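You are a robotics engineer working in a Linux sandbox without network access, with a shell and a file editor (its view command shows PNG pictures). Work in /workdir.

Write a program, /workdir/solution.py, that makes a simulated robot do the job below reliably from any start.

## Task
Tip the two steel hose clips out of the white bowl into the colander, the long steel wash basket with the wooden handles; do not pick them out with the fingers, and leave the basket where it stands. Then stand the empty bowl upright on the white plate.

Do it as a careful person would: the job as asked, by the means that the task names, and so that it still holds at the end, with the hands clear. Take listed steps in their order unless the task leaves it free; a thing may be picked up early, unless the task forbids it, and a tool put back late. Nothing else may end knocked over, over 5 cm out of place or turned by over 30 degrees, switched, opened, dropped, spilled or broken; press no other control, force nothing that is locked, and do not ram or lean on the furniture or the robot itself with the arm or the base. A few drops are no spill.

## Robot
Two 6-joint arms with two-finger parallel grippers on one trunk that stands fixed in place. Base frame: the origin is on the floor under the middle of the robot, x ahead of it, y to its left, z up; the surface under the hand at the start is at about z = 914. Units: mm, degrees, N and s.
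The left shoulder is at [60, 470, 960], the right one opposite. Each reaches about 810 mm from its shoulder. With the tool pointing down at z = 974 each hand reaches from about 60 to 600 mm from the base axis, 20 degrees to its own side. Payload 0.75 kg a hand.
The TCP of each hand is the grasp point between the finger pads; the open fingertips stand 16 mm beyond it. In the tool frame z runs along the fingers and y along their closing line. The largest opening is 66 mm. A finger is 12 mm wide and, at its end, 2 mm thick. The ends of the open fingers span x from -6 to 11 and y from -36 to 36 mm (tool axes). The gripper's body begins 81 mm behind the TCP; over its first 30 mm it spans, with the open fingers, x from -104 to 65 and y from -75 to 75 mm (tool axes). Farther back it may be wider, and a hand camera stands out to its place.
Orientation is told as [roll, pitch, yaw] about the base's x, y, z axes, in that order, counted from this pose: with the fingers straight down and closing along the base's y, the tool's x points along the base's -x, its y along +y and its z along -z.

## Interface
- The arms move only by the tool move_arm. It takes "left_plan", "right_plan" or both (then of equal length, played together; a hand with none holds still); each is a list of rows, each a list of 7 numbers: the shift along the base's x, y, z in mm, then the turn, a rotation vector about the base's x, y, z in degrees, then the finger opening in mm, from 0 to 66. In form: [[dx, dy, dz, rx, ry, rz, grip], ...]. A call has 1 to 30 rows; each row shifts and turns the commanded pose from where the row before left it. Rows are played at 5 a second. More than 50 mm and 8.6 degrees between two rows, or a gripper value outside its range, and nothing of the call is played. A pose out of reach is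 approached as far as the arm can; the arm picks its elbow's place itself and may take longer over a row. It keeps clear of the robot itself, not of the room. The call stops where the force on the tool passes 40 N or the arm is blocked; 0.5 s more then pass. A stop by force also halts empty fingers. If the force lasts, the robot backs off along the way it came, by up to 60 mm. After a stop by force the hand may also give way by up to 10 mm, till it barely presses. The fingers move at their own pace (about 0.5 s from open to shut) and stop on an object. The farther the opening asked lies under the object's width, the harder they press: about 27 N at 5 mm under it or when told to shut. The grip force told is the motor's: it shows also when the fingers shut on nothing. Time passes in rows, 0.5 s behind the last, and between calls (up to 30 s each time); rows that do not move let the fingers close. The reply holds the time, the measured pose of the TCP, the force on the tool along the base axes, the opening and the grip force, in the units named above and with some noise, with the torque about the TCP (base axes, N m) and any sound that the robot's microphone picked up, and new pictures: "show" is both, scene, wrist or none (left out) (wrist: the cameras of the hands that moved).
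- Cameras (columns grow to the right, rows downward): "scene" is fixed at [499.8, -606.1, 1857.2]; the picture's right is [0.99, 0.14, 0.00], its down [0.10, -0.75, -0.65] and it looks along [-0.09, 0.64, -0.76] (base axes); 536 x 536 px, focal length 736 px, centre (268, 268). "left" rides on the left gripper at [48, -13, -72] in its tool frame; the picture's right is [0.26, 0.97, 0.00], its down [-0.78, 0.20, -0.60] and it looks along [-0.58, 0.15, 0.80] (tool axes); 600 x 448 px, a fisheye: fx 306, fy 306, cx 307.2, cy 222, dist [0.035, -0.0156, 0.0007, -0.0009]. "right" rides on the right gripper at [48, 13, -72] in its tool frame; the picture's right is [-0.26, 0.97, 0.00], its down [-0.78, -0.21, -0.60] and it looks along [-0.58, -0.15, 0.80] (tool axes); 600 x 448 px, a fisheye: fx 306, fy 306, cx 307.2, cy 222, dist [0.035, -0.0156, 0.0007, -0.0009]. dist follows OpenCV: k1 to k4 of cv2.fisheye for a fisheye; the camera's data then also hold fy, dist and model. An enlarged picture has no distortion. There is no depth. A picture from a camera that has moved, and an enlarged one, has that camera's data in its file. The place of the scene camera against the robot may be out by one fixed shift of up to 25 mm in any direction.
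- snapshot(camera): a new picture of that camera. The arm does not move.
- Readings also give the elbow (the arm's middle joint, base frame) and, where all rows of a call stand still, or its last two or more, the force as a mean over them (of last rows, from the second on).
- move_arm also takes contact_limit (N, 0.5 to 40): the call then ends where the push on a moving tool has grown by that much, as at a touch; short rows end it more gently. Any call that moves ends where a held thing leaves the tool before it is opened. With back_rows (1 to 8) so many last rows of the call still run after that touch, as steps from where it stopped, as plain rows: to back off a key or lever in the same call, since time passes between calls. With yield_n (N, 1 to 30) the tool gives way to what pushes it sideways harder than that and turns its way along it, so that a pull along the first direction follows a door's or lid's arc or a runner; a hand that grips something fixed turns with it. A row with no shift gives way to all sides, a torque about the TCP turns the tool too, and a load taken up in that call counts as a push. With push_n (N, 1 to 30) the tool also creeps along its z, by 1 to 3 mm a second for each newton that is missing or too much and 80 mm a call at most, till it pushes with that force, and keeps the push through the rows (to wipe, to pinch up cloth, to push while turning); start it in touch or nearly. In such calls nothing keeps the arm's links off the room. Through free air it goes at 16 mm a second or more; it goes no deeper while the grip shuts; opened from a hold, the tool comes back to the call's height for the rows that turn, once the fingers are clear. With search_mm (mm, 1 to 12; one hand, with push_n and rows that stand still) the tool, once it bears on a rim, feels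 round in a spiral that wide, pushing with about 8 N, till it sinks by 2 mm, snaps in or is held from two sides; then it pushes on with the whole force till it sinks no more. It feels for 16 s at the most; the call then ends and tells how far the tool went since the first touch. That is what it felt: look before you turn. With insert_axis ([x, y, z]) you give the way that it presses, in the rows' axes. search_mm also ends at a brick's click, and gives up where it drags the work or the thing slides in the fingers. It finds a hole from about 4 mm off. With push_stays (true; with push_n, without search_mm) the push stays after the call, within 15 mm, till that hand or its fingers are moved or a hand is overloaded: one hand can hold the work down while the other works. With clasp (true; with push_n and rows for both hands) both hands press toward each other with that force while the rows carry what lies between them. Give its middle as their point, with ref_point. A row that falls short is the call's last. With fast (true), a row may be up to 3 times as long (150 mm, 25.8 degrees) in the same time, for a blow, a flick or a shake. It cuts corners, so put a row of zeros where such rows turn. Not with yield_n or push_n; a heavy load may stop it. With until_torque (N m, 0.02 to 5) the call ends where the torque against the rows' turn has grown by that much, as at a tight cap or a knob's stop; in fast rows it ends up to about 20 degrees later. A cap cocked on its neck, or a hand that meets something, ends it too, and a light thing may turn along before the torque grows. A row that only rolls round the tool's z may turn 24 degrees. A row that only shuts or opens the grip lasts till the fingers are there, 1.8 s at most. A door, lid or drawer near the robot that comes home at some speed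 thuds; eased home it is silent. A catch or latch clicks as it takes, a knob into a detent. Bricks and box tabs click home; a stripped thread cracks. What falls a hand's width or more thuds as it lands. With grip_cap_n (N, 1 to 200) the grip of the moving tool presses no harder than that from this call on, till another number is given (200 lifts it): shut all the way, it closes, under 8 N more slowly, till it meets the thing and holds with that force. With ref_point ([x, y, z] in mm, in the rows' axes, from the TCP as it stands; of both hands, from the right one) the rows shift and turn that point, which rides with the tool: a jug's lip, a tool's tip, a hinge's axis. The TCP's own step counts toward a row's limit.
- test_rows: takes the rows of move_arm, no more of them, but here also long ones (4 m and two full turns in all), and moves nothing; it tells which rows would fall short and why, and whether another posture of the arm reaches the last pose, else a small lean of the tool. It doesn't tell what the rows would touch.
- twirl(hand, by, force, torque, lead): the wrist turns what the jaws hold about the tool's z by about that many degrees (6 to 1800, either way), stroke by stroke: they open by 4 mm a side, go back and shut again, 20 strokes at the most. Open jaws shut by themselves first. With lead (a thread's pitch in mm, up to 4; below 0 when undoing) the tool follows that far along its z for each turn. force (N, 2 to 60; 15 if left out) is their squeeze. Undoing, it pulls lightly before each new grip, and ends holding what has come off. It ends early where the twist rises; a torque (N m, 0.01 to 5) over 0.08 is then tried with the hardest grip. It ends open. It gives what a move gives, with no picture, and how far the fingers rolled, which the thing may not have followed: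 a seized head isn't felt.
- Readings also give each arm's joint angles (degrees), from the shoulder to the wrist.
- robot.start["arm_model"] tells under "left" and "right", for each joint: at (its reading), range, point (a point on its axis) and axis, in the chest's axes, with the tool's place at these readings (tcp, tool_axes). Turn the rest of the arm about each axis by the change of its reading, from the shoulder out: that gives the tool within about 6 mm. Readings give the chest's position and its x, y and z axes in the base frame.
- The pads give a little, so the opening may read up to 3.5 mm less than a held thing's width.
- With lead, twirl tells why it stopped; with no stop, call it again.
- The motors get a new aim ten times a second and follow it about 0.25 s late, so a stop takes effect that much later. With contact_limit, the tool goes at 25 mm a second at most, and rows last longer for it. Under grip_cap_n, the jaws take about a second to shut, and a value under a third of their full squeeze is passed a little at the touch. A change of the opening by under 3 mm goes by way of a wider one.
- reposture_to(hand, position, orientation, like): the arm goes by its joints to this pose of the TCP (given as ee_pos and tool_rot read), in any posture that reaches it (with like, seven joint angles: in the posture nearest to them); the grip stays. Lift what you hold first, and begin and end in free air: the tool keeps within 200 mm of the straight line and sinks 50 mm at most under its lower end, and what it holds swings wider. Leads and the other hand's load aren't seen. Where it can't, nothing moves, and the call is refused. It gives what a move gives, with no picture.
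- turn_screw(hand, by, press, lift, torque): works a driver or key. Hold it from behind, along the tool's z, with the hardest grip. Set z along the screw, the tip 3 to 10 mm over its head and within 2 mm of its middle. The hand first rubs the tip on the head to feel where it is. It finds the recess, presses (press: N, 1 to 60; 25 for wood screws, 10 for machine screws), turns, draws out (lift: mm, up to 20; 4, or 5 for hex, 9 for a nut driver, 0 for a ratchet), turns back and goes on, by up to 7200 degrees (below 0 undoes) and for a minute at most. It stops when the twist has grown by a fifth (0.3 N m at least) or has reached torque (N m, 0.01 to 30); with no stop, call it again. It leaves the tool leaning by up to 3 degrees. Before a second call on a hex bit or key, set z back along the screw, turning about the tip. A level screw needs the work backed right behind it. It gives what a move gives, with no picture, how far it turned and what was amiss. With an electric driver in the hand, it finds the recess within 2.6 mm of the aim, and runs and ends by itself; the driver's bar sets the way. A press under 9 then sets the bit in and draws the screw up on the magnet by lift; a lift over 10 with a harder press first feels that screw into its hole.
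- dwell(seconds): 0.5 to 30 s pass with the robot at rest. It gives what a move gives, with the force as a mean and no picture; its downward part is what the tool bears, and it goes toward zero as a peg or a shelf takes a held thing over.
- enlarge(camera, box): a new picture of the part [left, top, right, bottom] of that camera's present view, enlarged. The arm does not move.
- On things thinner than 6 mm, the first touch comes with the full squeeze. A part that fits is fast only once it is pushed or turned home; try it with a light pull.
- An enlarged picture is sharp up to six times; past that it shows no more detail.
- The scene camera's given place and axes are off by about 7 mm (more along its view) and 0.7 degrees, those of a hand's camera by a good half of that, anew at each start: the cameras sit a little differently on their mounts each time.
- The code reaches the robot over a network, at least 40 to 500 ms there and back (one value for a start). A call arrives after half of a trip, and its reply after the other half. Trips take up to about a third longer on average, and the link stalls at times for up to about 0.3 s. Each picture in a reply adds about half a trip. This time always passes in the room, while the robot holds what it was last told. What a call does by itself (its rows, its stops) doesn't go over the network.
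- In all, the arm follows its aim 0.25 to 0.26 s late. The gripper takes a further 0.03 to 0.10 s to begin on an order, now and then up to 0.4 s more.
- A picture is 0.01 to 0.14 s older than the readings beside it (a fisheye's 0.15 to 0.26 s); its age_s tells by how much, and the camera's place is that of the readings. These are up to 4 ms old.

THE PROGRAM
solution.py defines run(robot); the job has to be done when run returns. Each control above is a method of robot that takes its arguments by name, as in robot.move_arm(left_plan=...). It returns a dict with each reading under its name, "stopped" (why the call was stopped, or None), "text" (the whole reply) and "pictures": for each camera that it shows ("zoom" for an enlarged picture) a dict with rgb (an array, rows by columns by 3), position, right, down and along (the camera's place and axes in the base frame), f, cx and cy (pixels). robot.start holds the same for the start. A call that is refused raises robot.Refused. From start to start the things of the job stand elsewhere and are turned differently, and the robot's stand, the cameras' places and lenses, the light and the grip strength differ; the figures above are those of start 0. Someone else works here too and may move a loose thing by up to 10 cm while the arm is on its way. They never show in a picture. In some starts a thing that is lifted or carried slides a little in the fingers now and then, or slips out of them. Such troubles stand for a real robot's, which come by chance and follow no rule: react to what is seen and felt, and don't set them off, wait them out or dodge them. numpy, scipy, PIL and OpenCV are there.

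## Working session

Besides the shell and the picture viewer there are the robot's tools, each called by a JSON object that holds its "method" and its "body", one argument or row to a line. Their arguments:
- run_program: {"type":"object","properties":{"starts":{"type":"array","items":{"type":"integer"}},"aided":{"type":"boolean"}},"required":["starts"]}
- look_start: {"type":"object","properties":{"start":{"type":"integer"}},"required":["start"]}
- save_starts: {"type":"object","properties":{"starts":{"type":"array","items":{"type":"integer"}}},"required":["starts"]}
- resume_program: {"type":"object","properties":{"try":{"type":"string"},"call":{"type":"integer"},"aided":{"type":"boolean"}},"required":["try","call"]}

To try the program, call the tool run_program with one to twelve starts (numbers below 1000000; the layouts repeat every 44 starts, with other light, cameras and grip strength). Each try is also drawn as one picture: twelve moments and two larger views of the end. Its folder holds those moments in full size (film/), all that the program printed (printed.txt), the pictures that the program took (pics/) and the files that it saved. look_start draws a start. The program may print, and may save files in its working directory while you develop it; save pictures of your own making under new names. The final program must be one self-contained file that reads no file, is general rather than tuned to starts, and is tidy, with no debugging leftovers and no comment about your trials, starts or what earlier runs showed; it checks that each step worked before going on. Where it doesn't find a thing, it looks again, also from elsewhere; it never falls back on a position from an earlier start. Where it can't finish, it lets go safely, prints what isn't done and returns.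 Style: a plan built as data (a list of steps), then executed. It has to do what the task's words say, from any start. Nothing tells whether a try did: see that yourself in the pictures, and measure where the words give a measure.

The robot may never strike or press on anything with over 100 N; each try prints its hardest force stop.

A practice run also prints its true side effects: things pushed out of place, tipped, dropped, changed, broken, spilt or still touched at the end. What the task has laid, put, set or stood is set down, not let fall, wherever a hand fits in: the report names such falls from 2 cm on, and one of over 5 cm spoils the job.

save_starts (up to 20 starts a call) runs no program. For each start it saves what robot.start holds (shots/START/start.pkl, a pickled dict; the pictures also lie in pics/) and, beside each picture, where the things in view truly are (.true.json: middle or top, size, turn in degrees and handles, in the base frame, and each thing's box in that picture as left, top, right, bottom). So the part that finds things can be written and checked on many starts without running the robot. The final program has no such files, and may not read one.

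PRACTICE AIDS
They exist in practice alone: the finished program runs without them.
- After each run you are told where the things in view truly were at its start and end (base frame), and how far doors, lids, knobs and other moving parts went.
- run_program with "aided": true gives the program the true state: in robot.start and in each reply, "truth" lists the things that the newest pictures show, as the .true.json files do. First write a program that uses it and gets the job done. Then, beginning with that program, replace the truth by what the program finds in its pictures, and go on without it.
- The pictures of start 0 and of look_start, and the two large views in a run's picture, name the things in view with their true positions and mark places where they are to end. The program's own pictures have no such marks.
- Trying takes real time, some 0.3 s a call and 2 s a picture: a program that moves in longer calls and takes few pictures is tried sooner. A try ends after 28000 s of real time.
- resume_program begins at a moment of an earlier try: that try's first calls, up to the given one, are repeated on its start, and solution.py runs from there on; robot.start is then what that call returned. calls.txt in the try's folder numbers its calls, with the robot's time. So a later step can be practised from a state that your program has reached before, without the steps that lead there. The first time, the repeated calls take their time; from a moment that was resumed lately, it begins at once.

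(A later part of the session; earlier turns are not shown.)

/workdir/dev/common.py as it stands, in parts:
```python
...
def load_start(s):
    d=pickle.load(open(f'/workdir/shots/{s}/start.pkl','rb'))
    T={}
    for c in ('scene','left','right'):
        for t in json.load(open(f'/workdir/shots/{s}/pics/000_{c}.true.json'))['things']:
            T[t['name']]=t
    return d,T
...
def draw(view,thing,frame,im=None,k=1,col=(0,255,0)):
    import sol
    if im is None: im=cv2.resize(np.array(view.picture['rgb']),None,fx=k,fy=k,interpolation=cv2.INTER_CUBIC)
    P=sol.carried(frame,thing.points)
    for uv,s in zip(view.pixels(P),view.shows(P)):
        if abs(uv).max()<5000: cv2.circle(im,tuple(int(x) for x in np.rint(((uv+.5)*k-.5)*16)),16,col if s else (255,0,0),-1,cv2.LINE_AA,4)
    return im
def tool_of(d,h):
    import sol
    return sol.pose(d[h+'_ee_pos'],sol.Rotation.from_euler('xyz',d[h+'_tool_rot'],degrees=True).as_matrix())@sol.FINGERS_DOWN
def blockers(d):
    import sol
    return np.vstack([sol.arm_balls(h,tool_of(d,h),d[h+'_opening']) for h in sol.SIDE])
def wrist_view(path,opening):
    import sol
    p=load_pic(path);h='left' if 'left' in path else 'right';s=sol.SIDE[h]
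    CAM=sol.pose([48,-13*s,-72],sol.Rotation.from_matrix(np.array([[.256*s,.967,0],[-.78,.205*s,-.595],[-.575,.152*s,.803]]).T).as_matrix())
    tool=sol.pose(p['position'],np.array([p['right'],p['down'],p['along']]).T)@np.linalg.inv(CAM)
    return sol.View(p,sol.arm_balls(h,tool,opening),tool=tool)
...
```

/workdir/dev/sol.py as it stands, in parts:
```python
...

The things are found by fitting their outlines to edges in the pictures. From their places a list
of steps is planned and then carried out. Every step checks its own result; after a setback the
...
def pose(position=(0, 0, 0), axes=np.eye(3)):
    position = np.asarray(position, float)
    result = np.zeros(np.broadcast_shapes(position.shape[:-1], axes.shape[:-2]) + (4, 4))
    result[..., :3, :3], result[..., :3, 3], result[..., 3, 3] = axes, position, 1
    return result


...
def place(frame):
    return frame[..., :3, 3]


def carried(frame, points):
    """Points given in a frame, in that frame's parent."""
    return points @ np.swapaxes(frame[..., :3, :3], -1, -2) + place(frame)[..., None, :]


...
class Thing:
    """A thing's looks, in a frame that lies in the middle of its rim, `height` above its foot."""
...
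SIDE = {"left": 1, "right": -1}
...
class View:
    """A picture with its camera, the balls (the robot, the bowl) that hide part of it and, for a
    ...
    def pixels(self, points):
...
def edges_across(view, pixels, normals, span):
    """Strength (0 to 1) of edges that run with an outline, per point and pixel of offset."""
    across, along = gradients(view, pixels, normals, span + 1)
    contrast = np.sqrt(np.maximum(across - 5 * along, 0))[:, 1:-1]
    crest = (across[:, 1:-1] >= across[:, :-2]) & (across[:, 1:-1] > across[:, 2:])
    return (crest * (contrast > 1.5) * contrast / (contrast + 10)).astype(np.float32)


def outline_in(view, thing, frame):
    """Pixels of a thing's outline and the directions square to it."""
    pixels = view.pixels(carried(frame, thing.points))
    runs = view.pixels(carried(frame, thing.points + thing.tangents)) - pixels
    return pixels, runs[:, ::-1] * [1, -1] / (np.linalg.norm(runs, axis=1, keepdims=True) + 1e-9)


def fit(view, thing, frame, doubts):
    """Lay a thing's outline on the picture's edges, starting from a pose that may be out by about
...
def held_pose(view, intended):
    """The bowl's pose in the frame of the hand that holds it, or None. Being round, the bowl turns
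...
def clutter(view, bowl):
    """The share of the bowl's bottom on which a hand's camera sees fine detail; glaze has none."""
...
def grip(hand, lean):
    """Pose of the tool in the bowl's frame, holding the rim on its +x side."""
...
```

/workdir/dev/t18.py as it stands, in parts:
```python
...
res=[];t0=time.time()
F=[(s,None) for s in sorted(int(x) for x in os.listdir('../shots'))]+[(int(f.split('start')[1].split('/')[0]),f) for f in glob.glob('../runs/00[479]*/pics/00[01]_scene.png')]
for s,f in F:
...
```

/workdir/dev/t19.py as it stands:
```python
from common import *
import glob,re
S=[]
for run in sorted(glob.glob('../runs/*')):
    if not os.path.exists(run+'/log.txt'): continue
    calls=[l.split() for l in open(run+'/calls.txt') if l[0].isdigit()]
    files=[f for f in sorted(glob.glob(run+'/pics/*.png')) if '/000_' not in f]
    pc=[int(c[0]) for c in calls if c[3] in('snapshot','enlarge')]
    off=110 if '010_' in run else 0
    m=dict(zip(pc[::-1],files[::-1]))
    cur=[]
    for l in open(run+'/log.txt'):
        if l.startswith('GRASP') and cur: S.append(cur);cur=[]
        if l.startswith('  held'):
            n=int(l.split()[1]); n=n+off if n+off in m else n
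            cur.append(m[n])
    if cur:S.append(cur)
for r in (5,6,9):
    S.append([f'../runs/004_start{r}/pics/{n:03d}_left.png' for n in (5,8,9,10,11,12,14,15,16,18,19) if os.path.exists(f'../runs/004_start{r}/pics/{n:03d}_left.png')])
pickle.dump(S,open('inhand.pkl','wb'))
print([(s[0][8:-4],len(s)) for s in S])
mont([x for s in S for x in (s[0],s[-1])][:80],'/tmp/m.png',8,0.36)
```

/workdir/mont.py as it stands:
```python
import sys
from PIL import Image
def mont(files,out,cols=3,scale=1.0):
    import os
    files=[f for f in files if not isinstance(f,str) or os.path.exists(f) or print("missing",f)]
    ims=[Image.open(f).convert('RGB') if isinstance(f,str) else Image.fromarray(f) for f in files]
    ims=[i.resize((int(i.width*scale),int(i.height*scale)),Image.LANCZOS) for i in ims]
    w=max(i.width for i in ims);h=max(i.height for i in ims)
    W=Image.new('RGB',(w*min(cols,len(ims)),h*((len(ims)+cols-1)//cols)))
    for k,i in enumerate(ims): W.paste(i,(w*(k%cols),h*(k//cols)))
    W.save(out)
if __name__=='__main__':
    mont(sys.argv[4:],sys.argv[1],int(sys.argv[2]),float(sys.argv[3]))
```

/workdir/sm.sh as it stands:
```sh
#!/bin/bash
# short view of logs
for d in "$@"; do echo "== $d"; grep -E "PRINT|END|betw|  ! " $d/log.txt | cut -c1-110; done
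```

```bash
cd /workdir && ./sm.sh runs/011_* | cut -c1-70; for s in 11 55; do echo; tac runs/011_start$s/log.txt | sed '/^GRASP/q' | tac | cut -c1-140; done
```

```text
== runs/011_start11
  betw 21 [-3. -1. -0.] sl 11 sup 0.86 sh 0.50
  betw 23 [-1. -1.  2.] sl 10 sup 0.88 sh 0.45
   ! 34 None thud
   ! 43 stopped in row 2 (right hand): the force on the tool changed b
   ! 44 stopped in row 2 (right hand): the force on the tool changed b
   ! 45 stopped in row 3 (right hand): the force on the tool changed b
   ! 46 stopped in row 3 (right hand): the force on the tool changed b
   ! 47 stopped in row 3 (right hand): the force on the tool changed b
  betw 61 [ 3.  3. -7.] sl 6 sup 0.87 sh 0.56
  betw 63 [-5.  6. -7.] sl 5 sup 0.86 sh 0.42
   ! 76 stopped in row 9 (left hand): the force on the tool changed by
PRINT Done.
END 136.6 real 252
== runs/011_start15
  betw 16 [-4. -0.  1.] sl 3 sup 0.88 sh 0.56
  betw 18 [-3.  1. -6.] sl 8 sup 0.84 sh 0.45
   ! 41 stopped in row 10 (left hand): the force on the tool changed b
PRINT Done.
END 107.5 real 214
== runs/011_start17
  betw 16 [-4.  2. -3.] sl 4 sup 0.83 sh 0.51
  betw 18 [  6. -13.   6.] sl 6 sup 0.70 sh 0.39
   ! 36 stopped in row 12 (right hand): the force on the tool changed 
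  betw 50 [ 1.  0. -2.] sl 2 sup 0.91 sh 0.56
  betw 52 [-6. -0. -4.] sl 1 sup 0.94 sh 0.39
   ! 64 stopped in row 10 (left hand): the force on the tool changed b
PRINT Done.
END 124.5 real 246
== runs/011_start2
  betw 16 [-4. -2.  4.] sl 2 sup 0.93 sh 0.54
  betw 18 [-5. -2.  1.] sl 3 sup 0.88 sh 0.41
   ! 40 stopped in row 9 (left hand): the force on the tool changed by
PRINT Done.
END 82.3 real 185
== runs/011_start3
  betw 16 [-1. -0.  3.] sl 3 sup 0.93 sh 0.57
  betw 18 [-3.  0. -5.] sl 8 sup 0.81 sh 0.47
   ! 29 None thud
   ! 40 stopped in row 8 (left hand): the force on the tool changed by
PRINT Done.
END 81.5 real 189
== runs/011_start55
  betw 17 [-0. -1.  7.] sl 6 sup 0.89 sh 0.52
  betw 19 [-1. -2. -0.] sl 10 sup 0.83 sh 0.35
   ! 30 None thud
   ! 37 stopped in row 3 (right hand): the force on the tool changed b
   ! 38 stopped in row 2 (right hand): the force on the tool changed b
  betw 52 [ 3.  3. -8.] sl 6 sup 0.82 sh 0.56
  betw 54 [-5.  5. -8.] sl 4 sup 0.85 sh 0.41
   ! 66 stopped in row 12 (left hand): the force on the tool changed b
PRINT Done.
END 138.8 real 248

GRASP 96.7
  mv 53 l [ 362.  133. 1098.] e [-3.  2. -5.] q [459. -26.  61. -79.] F 10 op 66.0 B [437.  46. 948.] 0
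  see 54 bowl wrist OK [445.  49. 982.] z -10 sl 6 sup 0.92 sh 0.86 True err [8. 3.]
  clutter 54 0
  see 56 bowl scene OK [431.  53. 981.] z 12 sl 0 sup 0.88 sh 0.74 True err [-6.  7.]
  see 57 basket scene OK [ 499. -277. 1000.] z 5 sl 0 sup 0.54 sh 1.00 True err [ 9. 11.] yaw 3.7
  mv 58 l [ 388.  108. 1026.] e [-1.  2. -0.] q [446. -30.  49. -73.] F 6 op 66.0 B [437.  46. 948.] 0
  see 59 bowl wrist OK [440.  43. 983.] z -6 sl 6 sup 0.88 sh 0.82 True err [ 3. -3.]
  clutter 59 0
  mv 60 l [381. 106. 991.] e [-1. -1.  1.] q [423. -35.  42. -67.] F 7 op 66.0 B [437.  46. 948.] 0
  betw 61 [ 3.  3. -7.] sl 6 sup 0.87 sh 0.56
  mv 62 l [385.  81. 950.] e [-3.  2. -6.] q [428. -37.  38. -65.] F 14 op 45.9 B [437.  46. 948.] 0
  betw 63 [-5.  6. -7.] sl 5 sup 0.86 sh 0.42
  mv 64 l [385.  80. 947.] e [-3.  1. -9.] q [428. -37.  38. -66.] F 13 op 10.2 B [447.  51. 953.] 5
  held 65 None
  clutter 65 38
LIFT 111.6
  mv 66 l [ 388.   78. 1004.] e [ -0.  -1. -32.] q [462. -29.  50. -77.] F 14 op 10.2 B [ 445.   45. 1010.] 4
  held 67 None
  clutter 67 38
STAND_ON_PLATE 114.8
  mv 68 l [ 410.  237. 1017.] e [  5.  -1. -19.] q [434. -40.  71. -38.] F 17 op 10.2 B [ 460.  192. 1027.] 6
  held 69 None
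  clutter 69 36
  see 71 plate scene no [519. 143. 933.] z -156 sl 0 sup 0.82 sh 0.51 True err [129. -98.]
  see 72 plate scene OK [400. 243. 933.] z 8 sl 0 sup 0.97 sh 0.38 True err [10.  2.]
  mv 73 l [ 364.  290. 1023.] e [  4.  -1. -13.] q [387. -40.  74. -32.] F 15 op 10.2 B [ 414.  244. 1034.] 7
  held 74 None
  clutter 74 35
  mv 75 l [358. 291. 984.] e [-1.  0. -2.] q [358. -43.  67. -25.] F 3 op 10.2 B [410. 247. 994.] 7
   ! 76 stopped in row 9 (left hand): the force on the tool changed by as much as was asked; the commanded pose now lies on the row's line, 
  mv 76 l [359. 291. 962.] e [-1.  0. 31.] q [349. -44.  64. -22.] F 4 op 10.2 B [411. 248. 972.] 7
  see 78 plate scene no [399. 242. 933.] z 3 sl 0 sup 0.65 sh 0.59 True err [9. 1.]
  see 79 plate scene no [440. 229. 933.] z -191 sl 0 sup 0.80 sh 0.50 True err [ 50. -12.]
  see 80 plate scene no [434. 240. 933.] z -47 sl 0 sup 0.20 sh 0.48 True err [44. -1.]
RELEASE 127.5
  mv 81 l [359. 291. 963.] e [0. 0. 0.] q [349. -44.  64. -22.] F 2 op 46.2 B [413. 245. 954.] 0
  mv 82 l [362. 317. 994.] e [ 2. -2. -4.] q [366. -42.  72. -23.] F 9 op 46.2 B [413. 245. 954.] 0
  mv 83 l [ 367.  332. 1102.] e [ 5. -1. -3.] q [434. -39.  90. -35.] F 8 op 66.0 B [413. 245. 954.] 0
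  see 84 bowl wrist OK [422. 243. 988.] z -7 sl 10 sup 0.93 sh 0.93 True err [ 9. -2.]
  clutter 84 0
  mv 85 l [ 305.  468. 1157.] e [ 5. -2. -1.] q [470.  -2. 110.   1.] F 9 op 66.0 B [413. 245. 954.] 0
SURVEY 136.6
  see 87 bowl scene OK [424. 244. 981.] z 8 sl 0 sup 0.96 sh 1.00 True err [11. -1.]
  see 88 plate scene OK [400. 242. 933.] z 3 sl 0 sup 0.93 sh 0.62 True err [10.  1.]
  see 88 basket scene OK [ 498. -277. 1000.] z 3 sl 0 sup 0.59 sh 1.00 True err [ 8. 11.] yaw 3.5
PRINT Done.
END 136.6 real 252

GRASP 95.2
  mv 44 l [ 374.  136. 1094.] e [-2.  3. -6.] q [464. -27.  62. -78.] F 13 op 66.0 B [442.  47. 948.] 0
  see 45 bowl wrist OK [443.  53. 986.] z -4 sl 6 sup 0.92 sh 0.88 True err [1. 6.]
  clutter 45 0
  see 47 bowl scene OK [434.  57. 981.] z 16 sl 0 sup 0.94 sh 0.96 True err [-8. 10.]
  see 48 basket scene OK [ 486. -287. 1000.] z 10 sl 0 sup 0.50 sh 1.00 True err [-4.  1.] yaw 4.2
  mv 49 l [ 388.  111. 1030.] e [ 1.  1. -1.] q [445. -30.  50. -73.] F 6 op 66.0 B [442.  47. 948.] 0
  see 50 bowl wrist OK [438.  48. 987.] z -1 sl 6 sup 0.87 sh 0.74 True err [-4.  1.]
  clutter 50 0
  mv 51 l [378. 110. 996.] e [-2. -2.  1.] q [421. -34.  44. -67.] F 8 op 66.0 B [442.  47. 948.] 0
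  betw 52 [ 3.  3. -8.] sl 6 sup 0.82 sh 0.56
  mv 53 l [384.  88. 955.] e [-2.  3. -5.] q [424. -37.  38. -66.] F 13 op 46.0 B [442.  47. 948.] 0
  betw 54 [-5.  5. -8.] sl 4 sup 0.85 sh 0.41
  mv 55 l [384.  86. 953.] e [-2.  2. -7.] q [424. -37.  38. -66.] F 11 op 11.3 B [448.  51. 955.] 7
  held 56 [-1. -4.  6.] [ 5. -5.] tilt 7
  clutter 56 26
LIFT 112.0
  mv 57 l [ 387.   90. 1007.] e [  2.   2. -29.] q [475. -20.  57. -84.] F 13 op 11.3 B [ 444.   50. 1000.] 3
  held 58 [-1. -2. 13.] [ 2. -2.] tilt 8
  clutter 58 30
STAND_ON_PLATE 115.1
  mv 59 l [ 409.  242. 1012.] e [  4.   0. -18.] q [431. -38.  70. -38.] F 17 op 11.3 B [ 460.  189. 1015.] 7
  held 60 [-1. -2. 12.] [ 1. -2.] tilt 2
  clutter 60 30
  see 62 plate scene OK [389. 245. 933.] z 13 sl 0 sup 0.75 sh 0.41 True err [-1.  4.]
  mv 63 l [ 352.  294. 1019.] e [  4.  -0. -11.] q [375. -39.  73. -32.] F 16 op 11.3 B [ 403.  241. 1022.] 7
  held 64 [-1. -2. 12.] [ 1. -2.] tilt 2
  clutter 64 26
  mv 65 l [348. 295. 983.] e [-0.  1. -1.] q [350. -41.  66. -26.] F 3 op 11.3 B [400. 243. 987.] 8
   ! 66 stopped in row 12 (left hand): the force on the tool changed by as much as was asked; the commanded pose now lies on the row's line,
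  mv 66 l [348. 293. 955.] e [-0. -1. 25.] q [334. -44.  62. -20.] F 4 op 11.3 B [402. 243. 959.] 9
  see 68 plate scene OK [389. 245. 933.] z 14 sl 0 sup 0.85 sh 0.56 True err [-1.  4.]
RELEASE 129.4
  mv 69 l [347. 294. 954.] e [-1.  1. -1.] q [334. -44.  62. -21.] F 3 op 46.2 B [405. 240. 954.] 0
  mv 70 l [348. 322. 984.] e [-1.  1. -7.] q [348. -41.  70. -22.] F 10 op 46.2 B [405. 240. 954.] 0
  mv 71 l [ 351.  335. 1091.] e [ 2. -0. -7.] q [416. -38.  88. -33.] F 9 op 66.0 B [405. 240. 954.] 0
  see 72 bowl wrist OK [401. 244. 992.] z -2 sl 9 sup 0.89 sh 0.88 True err [-4.  4.]
  clutter 72 0
  mv 73 l [ 304.  470. 1156.] e [ 3.  0. -2.] q [468.  -0. 110.   0.] F 10 op 66.0 B [405. 240. 954.] 0
SURVEY 138.8
  see 75 bowl scene OK [402. 240. 981.] z -2 sl 0 sup 0.90 sh 1.00 True err [-3.  0.]
  see 76 plate scene OK [389. 245. 933.] z 14 sl 0 sup 0.95 sh 0.73 True err [-1.  4.]
  see 76 basket scene OK [ 486. -288. 1000.] z 11 sl 0 sup 0.49 sh 1.00 True err [-4.  0.] yaw 4.5
PRINT Done.
END 138.8 real 248
```

```bash
cd /workdir/dev && python t19.py >/dev/null && cat > t22.py <<'E'
from common import *
from sol import *
import sol,sys,time
S=pickle.load(open('inhand.pkl','rb'))
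F=[];f0=sol.fit
def ff(*a):
    r=f0(*a);F.append((r,a[1]));return r
sol.fit=ff
ims=[]
for s in S:
    if not any(a in s[0] for a in sys.argv[1:]): continue
    h='left' if 'left' in s[0] else 'right'
    lean=15 if 'start17' in s[0] and h=='right' else 25
    g0=np.linalg.inv(grip(h,lean));print(s[0][8:20],end=': ')
    for k,f in enumerate(s):
        v=wrist_view(f,10);F.clear()
        g=held_pose(v,g0);b,o=max(F,key=lambda x:x[0].support)
        d=np.linalg.inv(v.tool@g0)@b.pose
        print('%s%d,%d,%d r%d,%d s%.2f c%d'%('NONE '*(g is None),*place(d),*(d[:2,2]*57).round(),b.support,100*clutter(v,b.pose)),end=' | ')
        if k in (1,len(s)-1): ims.append(draw(v,o,b.pose))
    print()
mont(ims,'/tmp/m.png',6,0.5)
E
python t22.py 011_
```

```text
011_start11/: -4,0,1 r11,-1 s0.71 c30 | -6,-2,0 r12,-2 s0.69 c43 | 0,2,6 r8,-2 s0.72 c45 | -5,1,5 r7,-2 s0.62 c55 | NONE 2,-6,14 r20,-2 s0.43 c2 | NONE 4,-5,17 r18,-4 s0.52 c2 | 3,-4,16 r17,-4 s0.73 c2 | 0,-2,12 r13,-2 s0.72 c3 | 
011_start11/: -1,-11,5 r5,-5 s0.55 c39 | NONE -5,-9,0 r6,-10 s0.53 c28 | -7,-8,0 r7,-6 s0.55 c29 | NONE -2,-10,5 r4,-6 s0.50 c35 | 
011_start15/: 5,-5,7 r8,-2 s0.78 c30 | -4,-9,-4 r2,-6 s0.72 c28 | 1,-10,0 r0,-5 s0.80 c20 | 0,-11,-1 r0,-5 s0.73 c58 | 1,-11,-1 r0,-6 s0.64 c0 | 1,-10,0 r0,-5 s0.79 c0 | 1,-10,0 r0,-5 s0.72 c0 | 1,-10,0 r0,-5 s0.73 c0 | 
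011_start17/: -1,4,1 r5,4 s0.76 c41 | -6,5,-8 r11,8 s0.65 c35 | -7,3,-9 r12,10 s0.72 c45 | -2,4,-1 r7,8 s0.68 c57 | -5,3,0 r6,7 s0.63 c0 | -2,2,0 r7,7 s0.79 c0 | -2,2,0 r7,8 s0.77 c0 | 
011_start17/: 0,-6,4 r3,-6 s0.76 c0 | 0,-10,4 r-1,-8 s0.78 c0 | 0,-9,4 r-1,-9 s0.72 c0 | 0,-9,4 r-1,-9 s0.66 c0 | 
011_start2/p: 0,-4,8 r5,-3 s0.78 c40 | -2,-9,4 r-2,-5 s0.76 c36 | -1,-8,3 r-1,-6 s0.83 c46 | -4,-7,-7 r7,-9 s0.72 c8 | -2,-7,1 r-1,-7 s0.66 c0 | 0,-8,4 r-1,-6 s0.83 c0 | -2,-10,3 r-2,-6 s0.79 c0 | -2,-7,3 r-1,-6 s0.74 c0 | 
011_start3/p: 0,-7,8 r6,-1 s0.86 c51 | -3,-12,4 r1,-4 s0.79 c45 | -1,-11,4 r1,-3 s0.86 c43 | -2,-12,5 r0,-4 s0.74 c8 | -2,-11,3 r2,-4 s0.79 c0 | 0,-11,5 r1,-3 s0.88 c0 | -1,-13,6 r0,-4 s0.80 c0 | -1,-10,4 r1,-3 s0.82 c0 | 
011_start55/: 0,4,9 r11,5 s0.77 c38 | -7,7,-5 r10,10 s0.82 c45 | -8,6,-7 r11,10 s0.80 c33 | 4,10,6 r3,10 s0.69 c20 | -4,7,-1 r9,9 s0.69 c0 | -4,7,-1 r9,9 s0.70 c0 | -1,8,7 r1,8 s0.80 c0 | 
011_start55/: 0,-2,11 r2,-1 s0.68 c32 | 0,-1,11 r1,-2 s0.68 c30 | 0,-1,11 r1,-2 s0.61 c30 | 0,-1,11 r1,-2 s0.63 c30 | 
```

View /tmp/m.png

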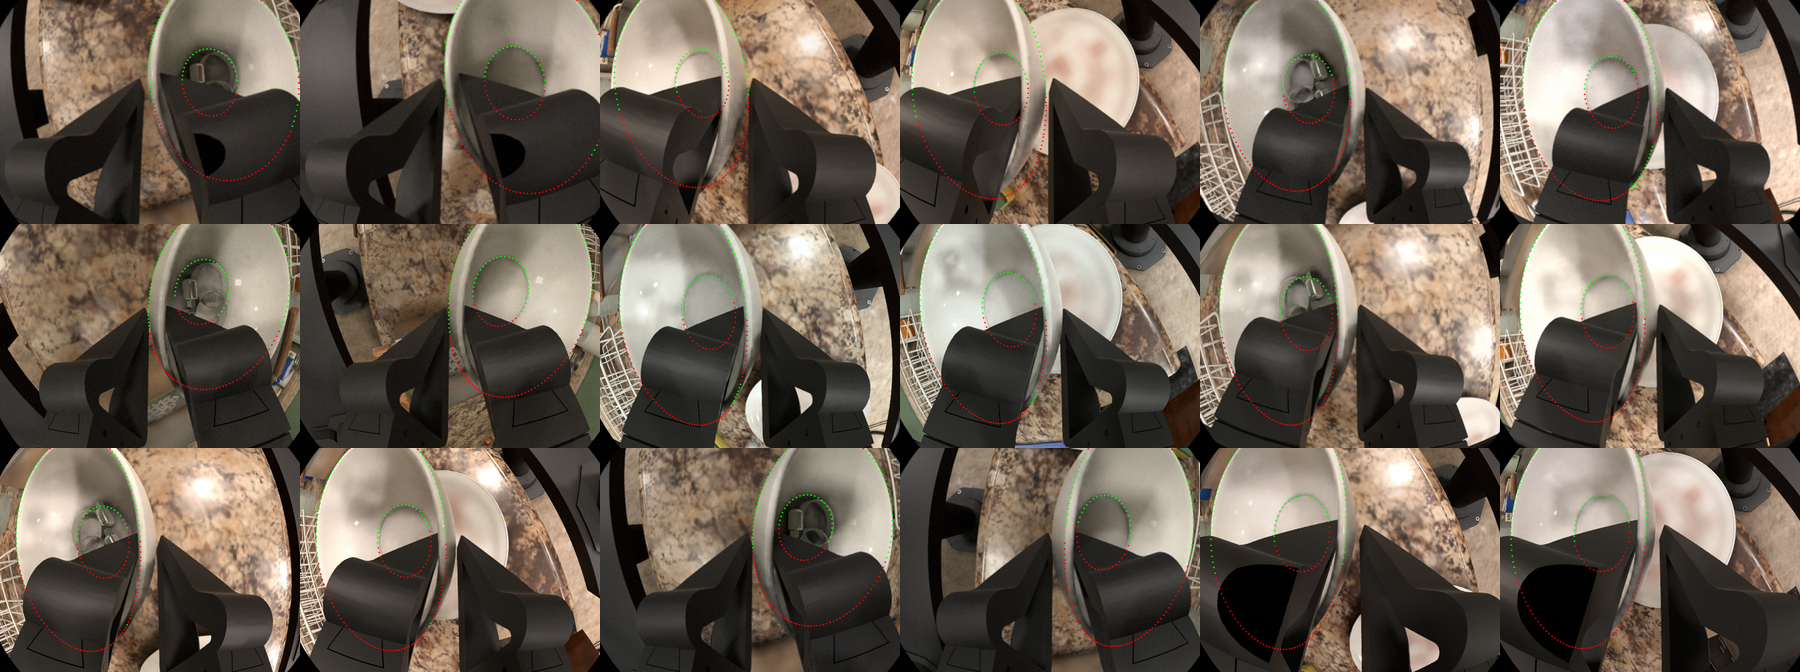

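```bash
cd /workdir/dev && cat > t24.py <<'E'
from common import *
from sol import *
A=[]
for s in sorted(int(x) for x in os.listdir('../shots')):
    d,T=load_start(s);A.append(d['pictures']['left']['rgb'])
m=np.median(A,0).astype(np.uint8)
d,T=load_start(4)
ims=[]
for im in (m,d['pictures']['left']['rgb']):
    im=cv2.resize((255*(im/255)**0.6).astype(np.uint8),None,fx=1.6,fy=1.6,interpolation=cv2.INTER_CUBIC)
    for x in range(0,600,50): cv2.line(im,(int(x*1.6),0),(int(x*1.6),720),(0,255,255),1);cv2.putText(im,str(x),(int(x*1.6),12),0,0.4,(255,255,0))
    for y in range(0,448,50): cv2.line(im,(0,int(y*1.6)),(960,int(y*1.6)),(0,255,255),1);cv2.putText(im,str(y),(0,int(y*1.6)),0,0.4,(255,255,0))
    v=View(d['pictures']['left'],blockers(d));t=tool_of(d,'left')
    for P in [(x,y,16) for x in(-6,6,11) for y in (-33,33)]+[(0,y,z) for y in(-33,33) for z in (0,-20,-40)]:
        cv2.circle(im,tuple((v.pixels(carried(t,np.array([P],float)))[0]*1.6).astype(int)),3,(255,0,0),-1)
    ims.append(im)
mont(ims,'/tmp/m.png',2)
E
python t24.py
```

```text
(no output)
```

View /tmp/m.png

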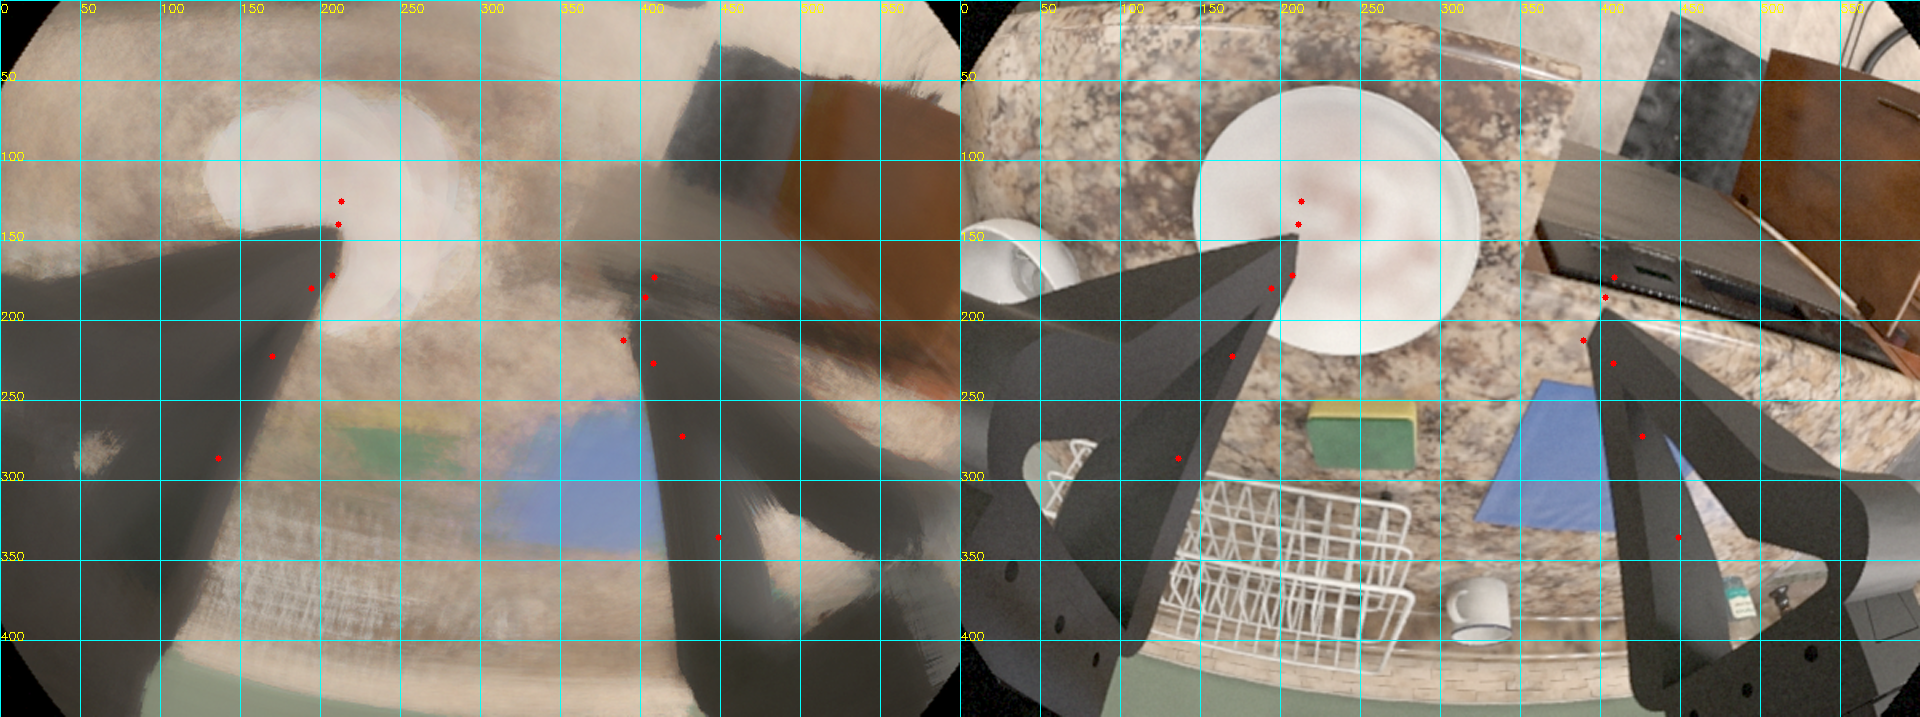

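```bash
cd /workdir/dev && cat > t25.py <<'E'
from common import *
from sol import *
from scipy.optimize import minimize
def model(a,b,c):
    P,Tn=[],[]
    for side in(-1,1):
        C=np.array([(-a,33,-45),(-6,33,16),(6,33,16),(6,35,16),(b,c,-30)],float)*[1,side,1]
        for i,n in((0,20),(1,8),(3,20)):
            P.append(np.linspace(C[i],C[i+1],n+2)[1:-1]);t=C[i+1]-C[i];Tn+= [t/np.linalg.norm(t)]*n
    return Thing('f',0,np.vstack(P),np.array(Tn),None)
V=[]
for s in sorted(int(x) for x in os.listdir('../shots')):
    d,T=load_start(s)
    for h in SIDE: V.append((s,h,View(d['pictures'][h],np.zeros((0,4)),tool=tool_of(d,h))))
def run(M,VV):
    return [fit(v,M,v.tool,5*np.eye(6)[:3]) for s,h,v in VV]
P=[19,16,54]
for it in range(2):
  for i in range(3):
    sc={}
    for dlt in (-3,-2,-1,0,1,2,3):
        Q=list(P);Q[i]+=dlt*(1-it*.5);sc[Q[i]]=np.mean([r.support for r in run(model(*Q),V[:24])])
    w=np.array(list(sc.values()));w=np.exp((w-w.max())*80);P[i]=round(float(w@list(sc)/w.sum()),1);print(P,np.round(list(sc.values()),2))
M=model(*P);R=run(M,V)
O=np.array([[*place(np.linalg.inv(v.tool)@r.pose),r.support] for (s,h,v),r in zip(V,R)])
for k in(0,1): print(O[k::2].mean(0),O[k::2].std(0),O[k::2].min(0),O[k::2].max(0))
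for (s,h,v),o in zip(V,O):
    if s in(11,55,99,1,97):print(s,h,o)
I=list(np.argsort(O[:,3])[:6])+list(np.argsort(-np.linalg.norm(O[:,:3],axis=1))[:2]);print(O[I])
mont([draw(V[i][2],M,R[i].pose) for i in I],'/tmp/m.png',4,0.7)
E
python t25.py
```

```text
[17.0, 16, 54] [0.75 0.75 0.74 0.73 0.7  0.67 0.64]
[17.0, 15.9, 54] [0.73 0.73 0.74 0.75 0.75 0.71 0.62]
[17.0, 15.9, 53.5] [0.76 0.75 0.76 0.75 0.75 0.74 0.75]
[17.0, 15.9, 53.5] [0.75 0.75 0.74 0.75 0.75 0.75 0.74]
[17.0, 16.3, 53.5] [0.74 0.74 0.75 0.75 0.76 0.75 0.75]
[17.0, 16.3, 53.5] [0.76 0.76 0.75 0.75 0.76 0.76 0.76]
[ 2.94 -0.24 -3.51  0.73] [3.39 2.96 4.89 0.08] [ -6.74 -10.38 -15.36   0.39] [10.73  5.7   9.27  0.84]
[ 2.66  0.21 -3.71  0.76] [3.27 2.85 3.94 0.07] [ -5.43  -7.02 -12.05   0.52] [9.16 6.31 4.53 0.84]
1 left [-0.01  1.89  2.36  0.65]
1 right [ 3.13 -0.99 -5.45  0.78]
11 left [  7.04 -10.38 -10.02   0.78]
11 right [  9.16   1.52 -12.05   0.78]
55 left [ 10.73  -5.32 -15.36   0.78]
55 right [ 2.47  4.66 -8.33  0.76]
97 left [-0.37 -3.88 -0.89  0.8 ]
97 right [ 7.12  2.72 -5.01  0.79]
99 left [  4.43  -1.72 -11.84   0.75]
99 right [ 3.77  3.02 -5.59  0.79]
[[  5.09  -5.58   6.83   0.39]
 [  7.48   1.87   3.26   0.47]
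 [  3.86  -5.41   1.48   0.52]
 [  6.96   0.03  -7.62   0.56]
 [ -2.61   4.18   3.1    0.57]
 [  1.81  -6.45   4.11   0.59]
 [ 10.73  -5.32 -15.36   0.78]
 [  7.04 -10.38 -10.02   0.78]]
```

View /tmp/m.png

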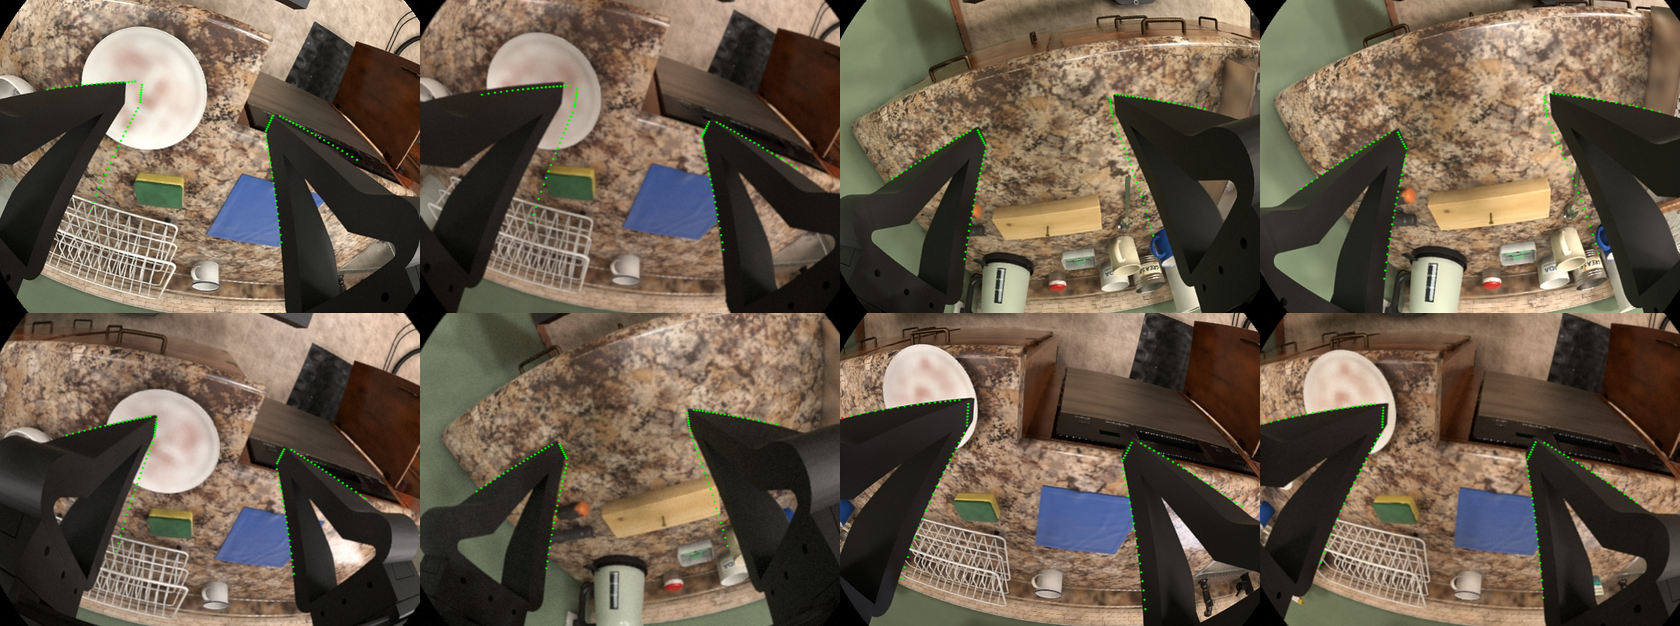

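```bash
cd /workdir/dev && cat > t25.py <<'E'
from common import *
from sol import *
def model(a,ay,b,c,y0,th,x0):
    P,Tn=[],[]
    for side in(-1,1):
        C=np.array([(-a,ay,-45),(-6,y0,16),(x0,y0,16),(x0,y0+th,16),(b,c,-30)],float)*[1,side,1]
        for i,n in((0,20),(1,6),(3,20)):
            P.append(np.linspace(C[i],C[i+1],n+2)[1:-1]);t=C[i+1]-C[i];Tn+= [t/np.linalg.norm(t)]*n
    return Thing('f',0,np.vstack(P),np.array(Tn),None)
V=[]
for s in sorted(int(x) for x in os.listdir('../shots')):
    d,T=load_start(s)
    for h in SIDE: V.append((s,h,View(d['pictures'][h],np.zeros((0,4)),tool=tool_of(d,h))))
print({v.picture['f'] for s,h,v in V}, np.std([place(np.linalg.inv(v.tool)@pose(v.eye)) for s,h,v in V[::2]],0))
def run(M,VV):
    return [max((fit(v,M,pose(k*v.axes[2])@v.tool,5*np.eye(6)[:3]) for k in(-12,0,12)),key=lambda r:r.support) for s,h,v in VV]
from scipy.optimize import least_squares
P=np.array([17,34.5,16.3,55,34.5,0,6.])
for it in range(3):
    M=model(*P);R=run(M,V);obs=[]
    for (s,h,v),r in zip(V,R):
        if r.support<0.65: continue
        px,n=outline_in(v,M,r.pose);e=edges_across(v,px,n,5)
        obs.append((v,place(np.linalg.inv(v.tool)@r.pose),px+(e.argmax(1)-5)[:,None]*n,n,e.max(1)))
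    obs=obs[:60]
    def res(x):
        Q=x[:7].copy();Q[5]=0;M=model(*Q);o=x[7:].reshape(-1,3)
        return np.concatenate([w*((v.pixels(carried(v.tool,M.points+k))-px)*n).sum(1) for (v,_,px,n,w),k in zip(obs,o)]+[np.tile(o.mean(0)*.3,300)])
    x=least_squares(res,np.r_[P,np.ravel([o[1] for o in obs])],loss='soft_l1',f_scale=.5,max_nfev=8).x;P=x[:7];P[5]=0;print(P,np.mean([r.support for r in R]))
M=model(*P);R=run(M,V)
O=np.array([[*place(np.linalg.inv(v.tool)@r.pose),r.support] for (s,h,v),r in zip(V,R)])
for k in(0,1): print(O[k::2].mean(0),O[k::2].std(0),O[k::2].min(0),O[k::2].max(0))
for (s,h,v),o in zip(V,O):
    if s in(11,55,99,1,97):print(s,h,o)
I=list(np.argsort(O[:,3])[:4]);print(O[I])
mont([draw(V[i][2],M,R[i].pose) for i in I],'/tmp/m.png',4,0.7)
E
python t25.py
```

```text
{306.0} [0.84 0.65 0.83]
[22.21 37.64 15.57 54.35 33.95  0.    6.4 ] 0.8008876776349718
[26.78 38.63 13.21 55.44 33.05  0.    4.74] 0.8209774376689524
[27.07 38.77 13.15 55.62 33.04  0.    4.73] 0.8247460904328718
[3.98 0.14 0.02 0.82] [3.77 3.1  4.75 0.05] [ -6.78  -9.98 -10.77   0.71] [12.92  6.16 14.74  0.89]
[ 3.56 -0.28  0.24  0.83] [3.43 2.66 4.05 0.02] [ -5.74  -7.29 -10.07   0.77] [10.82  5.96  7.9   0.87]
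1 left [0.94 2.71 6.51 0.71]
1 right [ 3.65 -1.91  0.22  0.85]
11 left [ 7.45 -9.98 -4.44  0.82]
11 right [ 9.9   0.89 -7.52  0.82]
55 left [ 11.7   -4.52 -10.77   0.82]
55 right [ 2.7   3.86 -2.25  0.82]
97 left [-0.28 -3.21  5.37  0.85]
97 right [7.7  1.93 0.49 0.83]
99 left [ 5.14 -0.67 -7.31  0.81]
99 right [4.12 2.12 0.08 0.83]
[[ 0.94  2.71  6.51  0.71]
 [ 0.55 -1.54  5.09  0.73]
 [ 7.28  2.49  1.9   0.74]
 [ 0.94 -0.86  4.8   0.74]]
```

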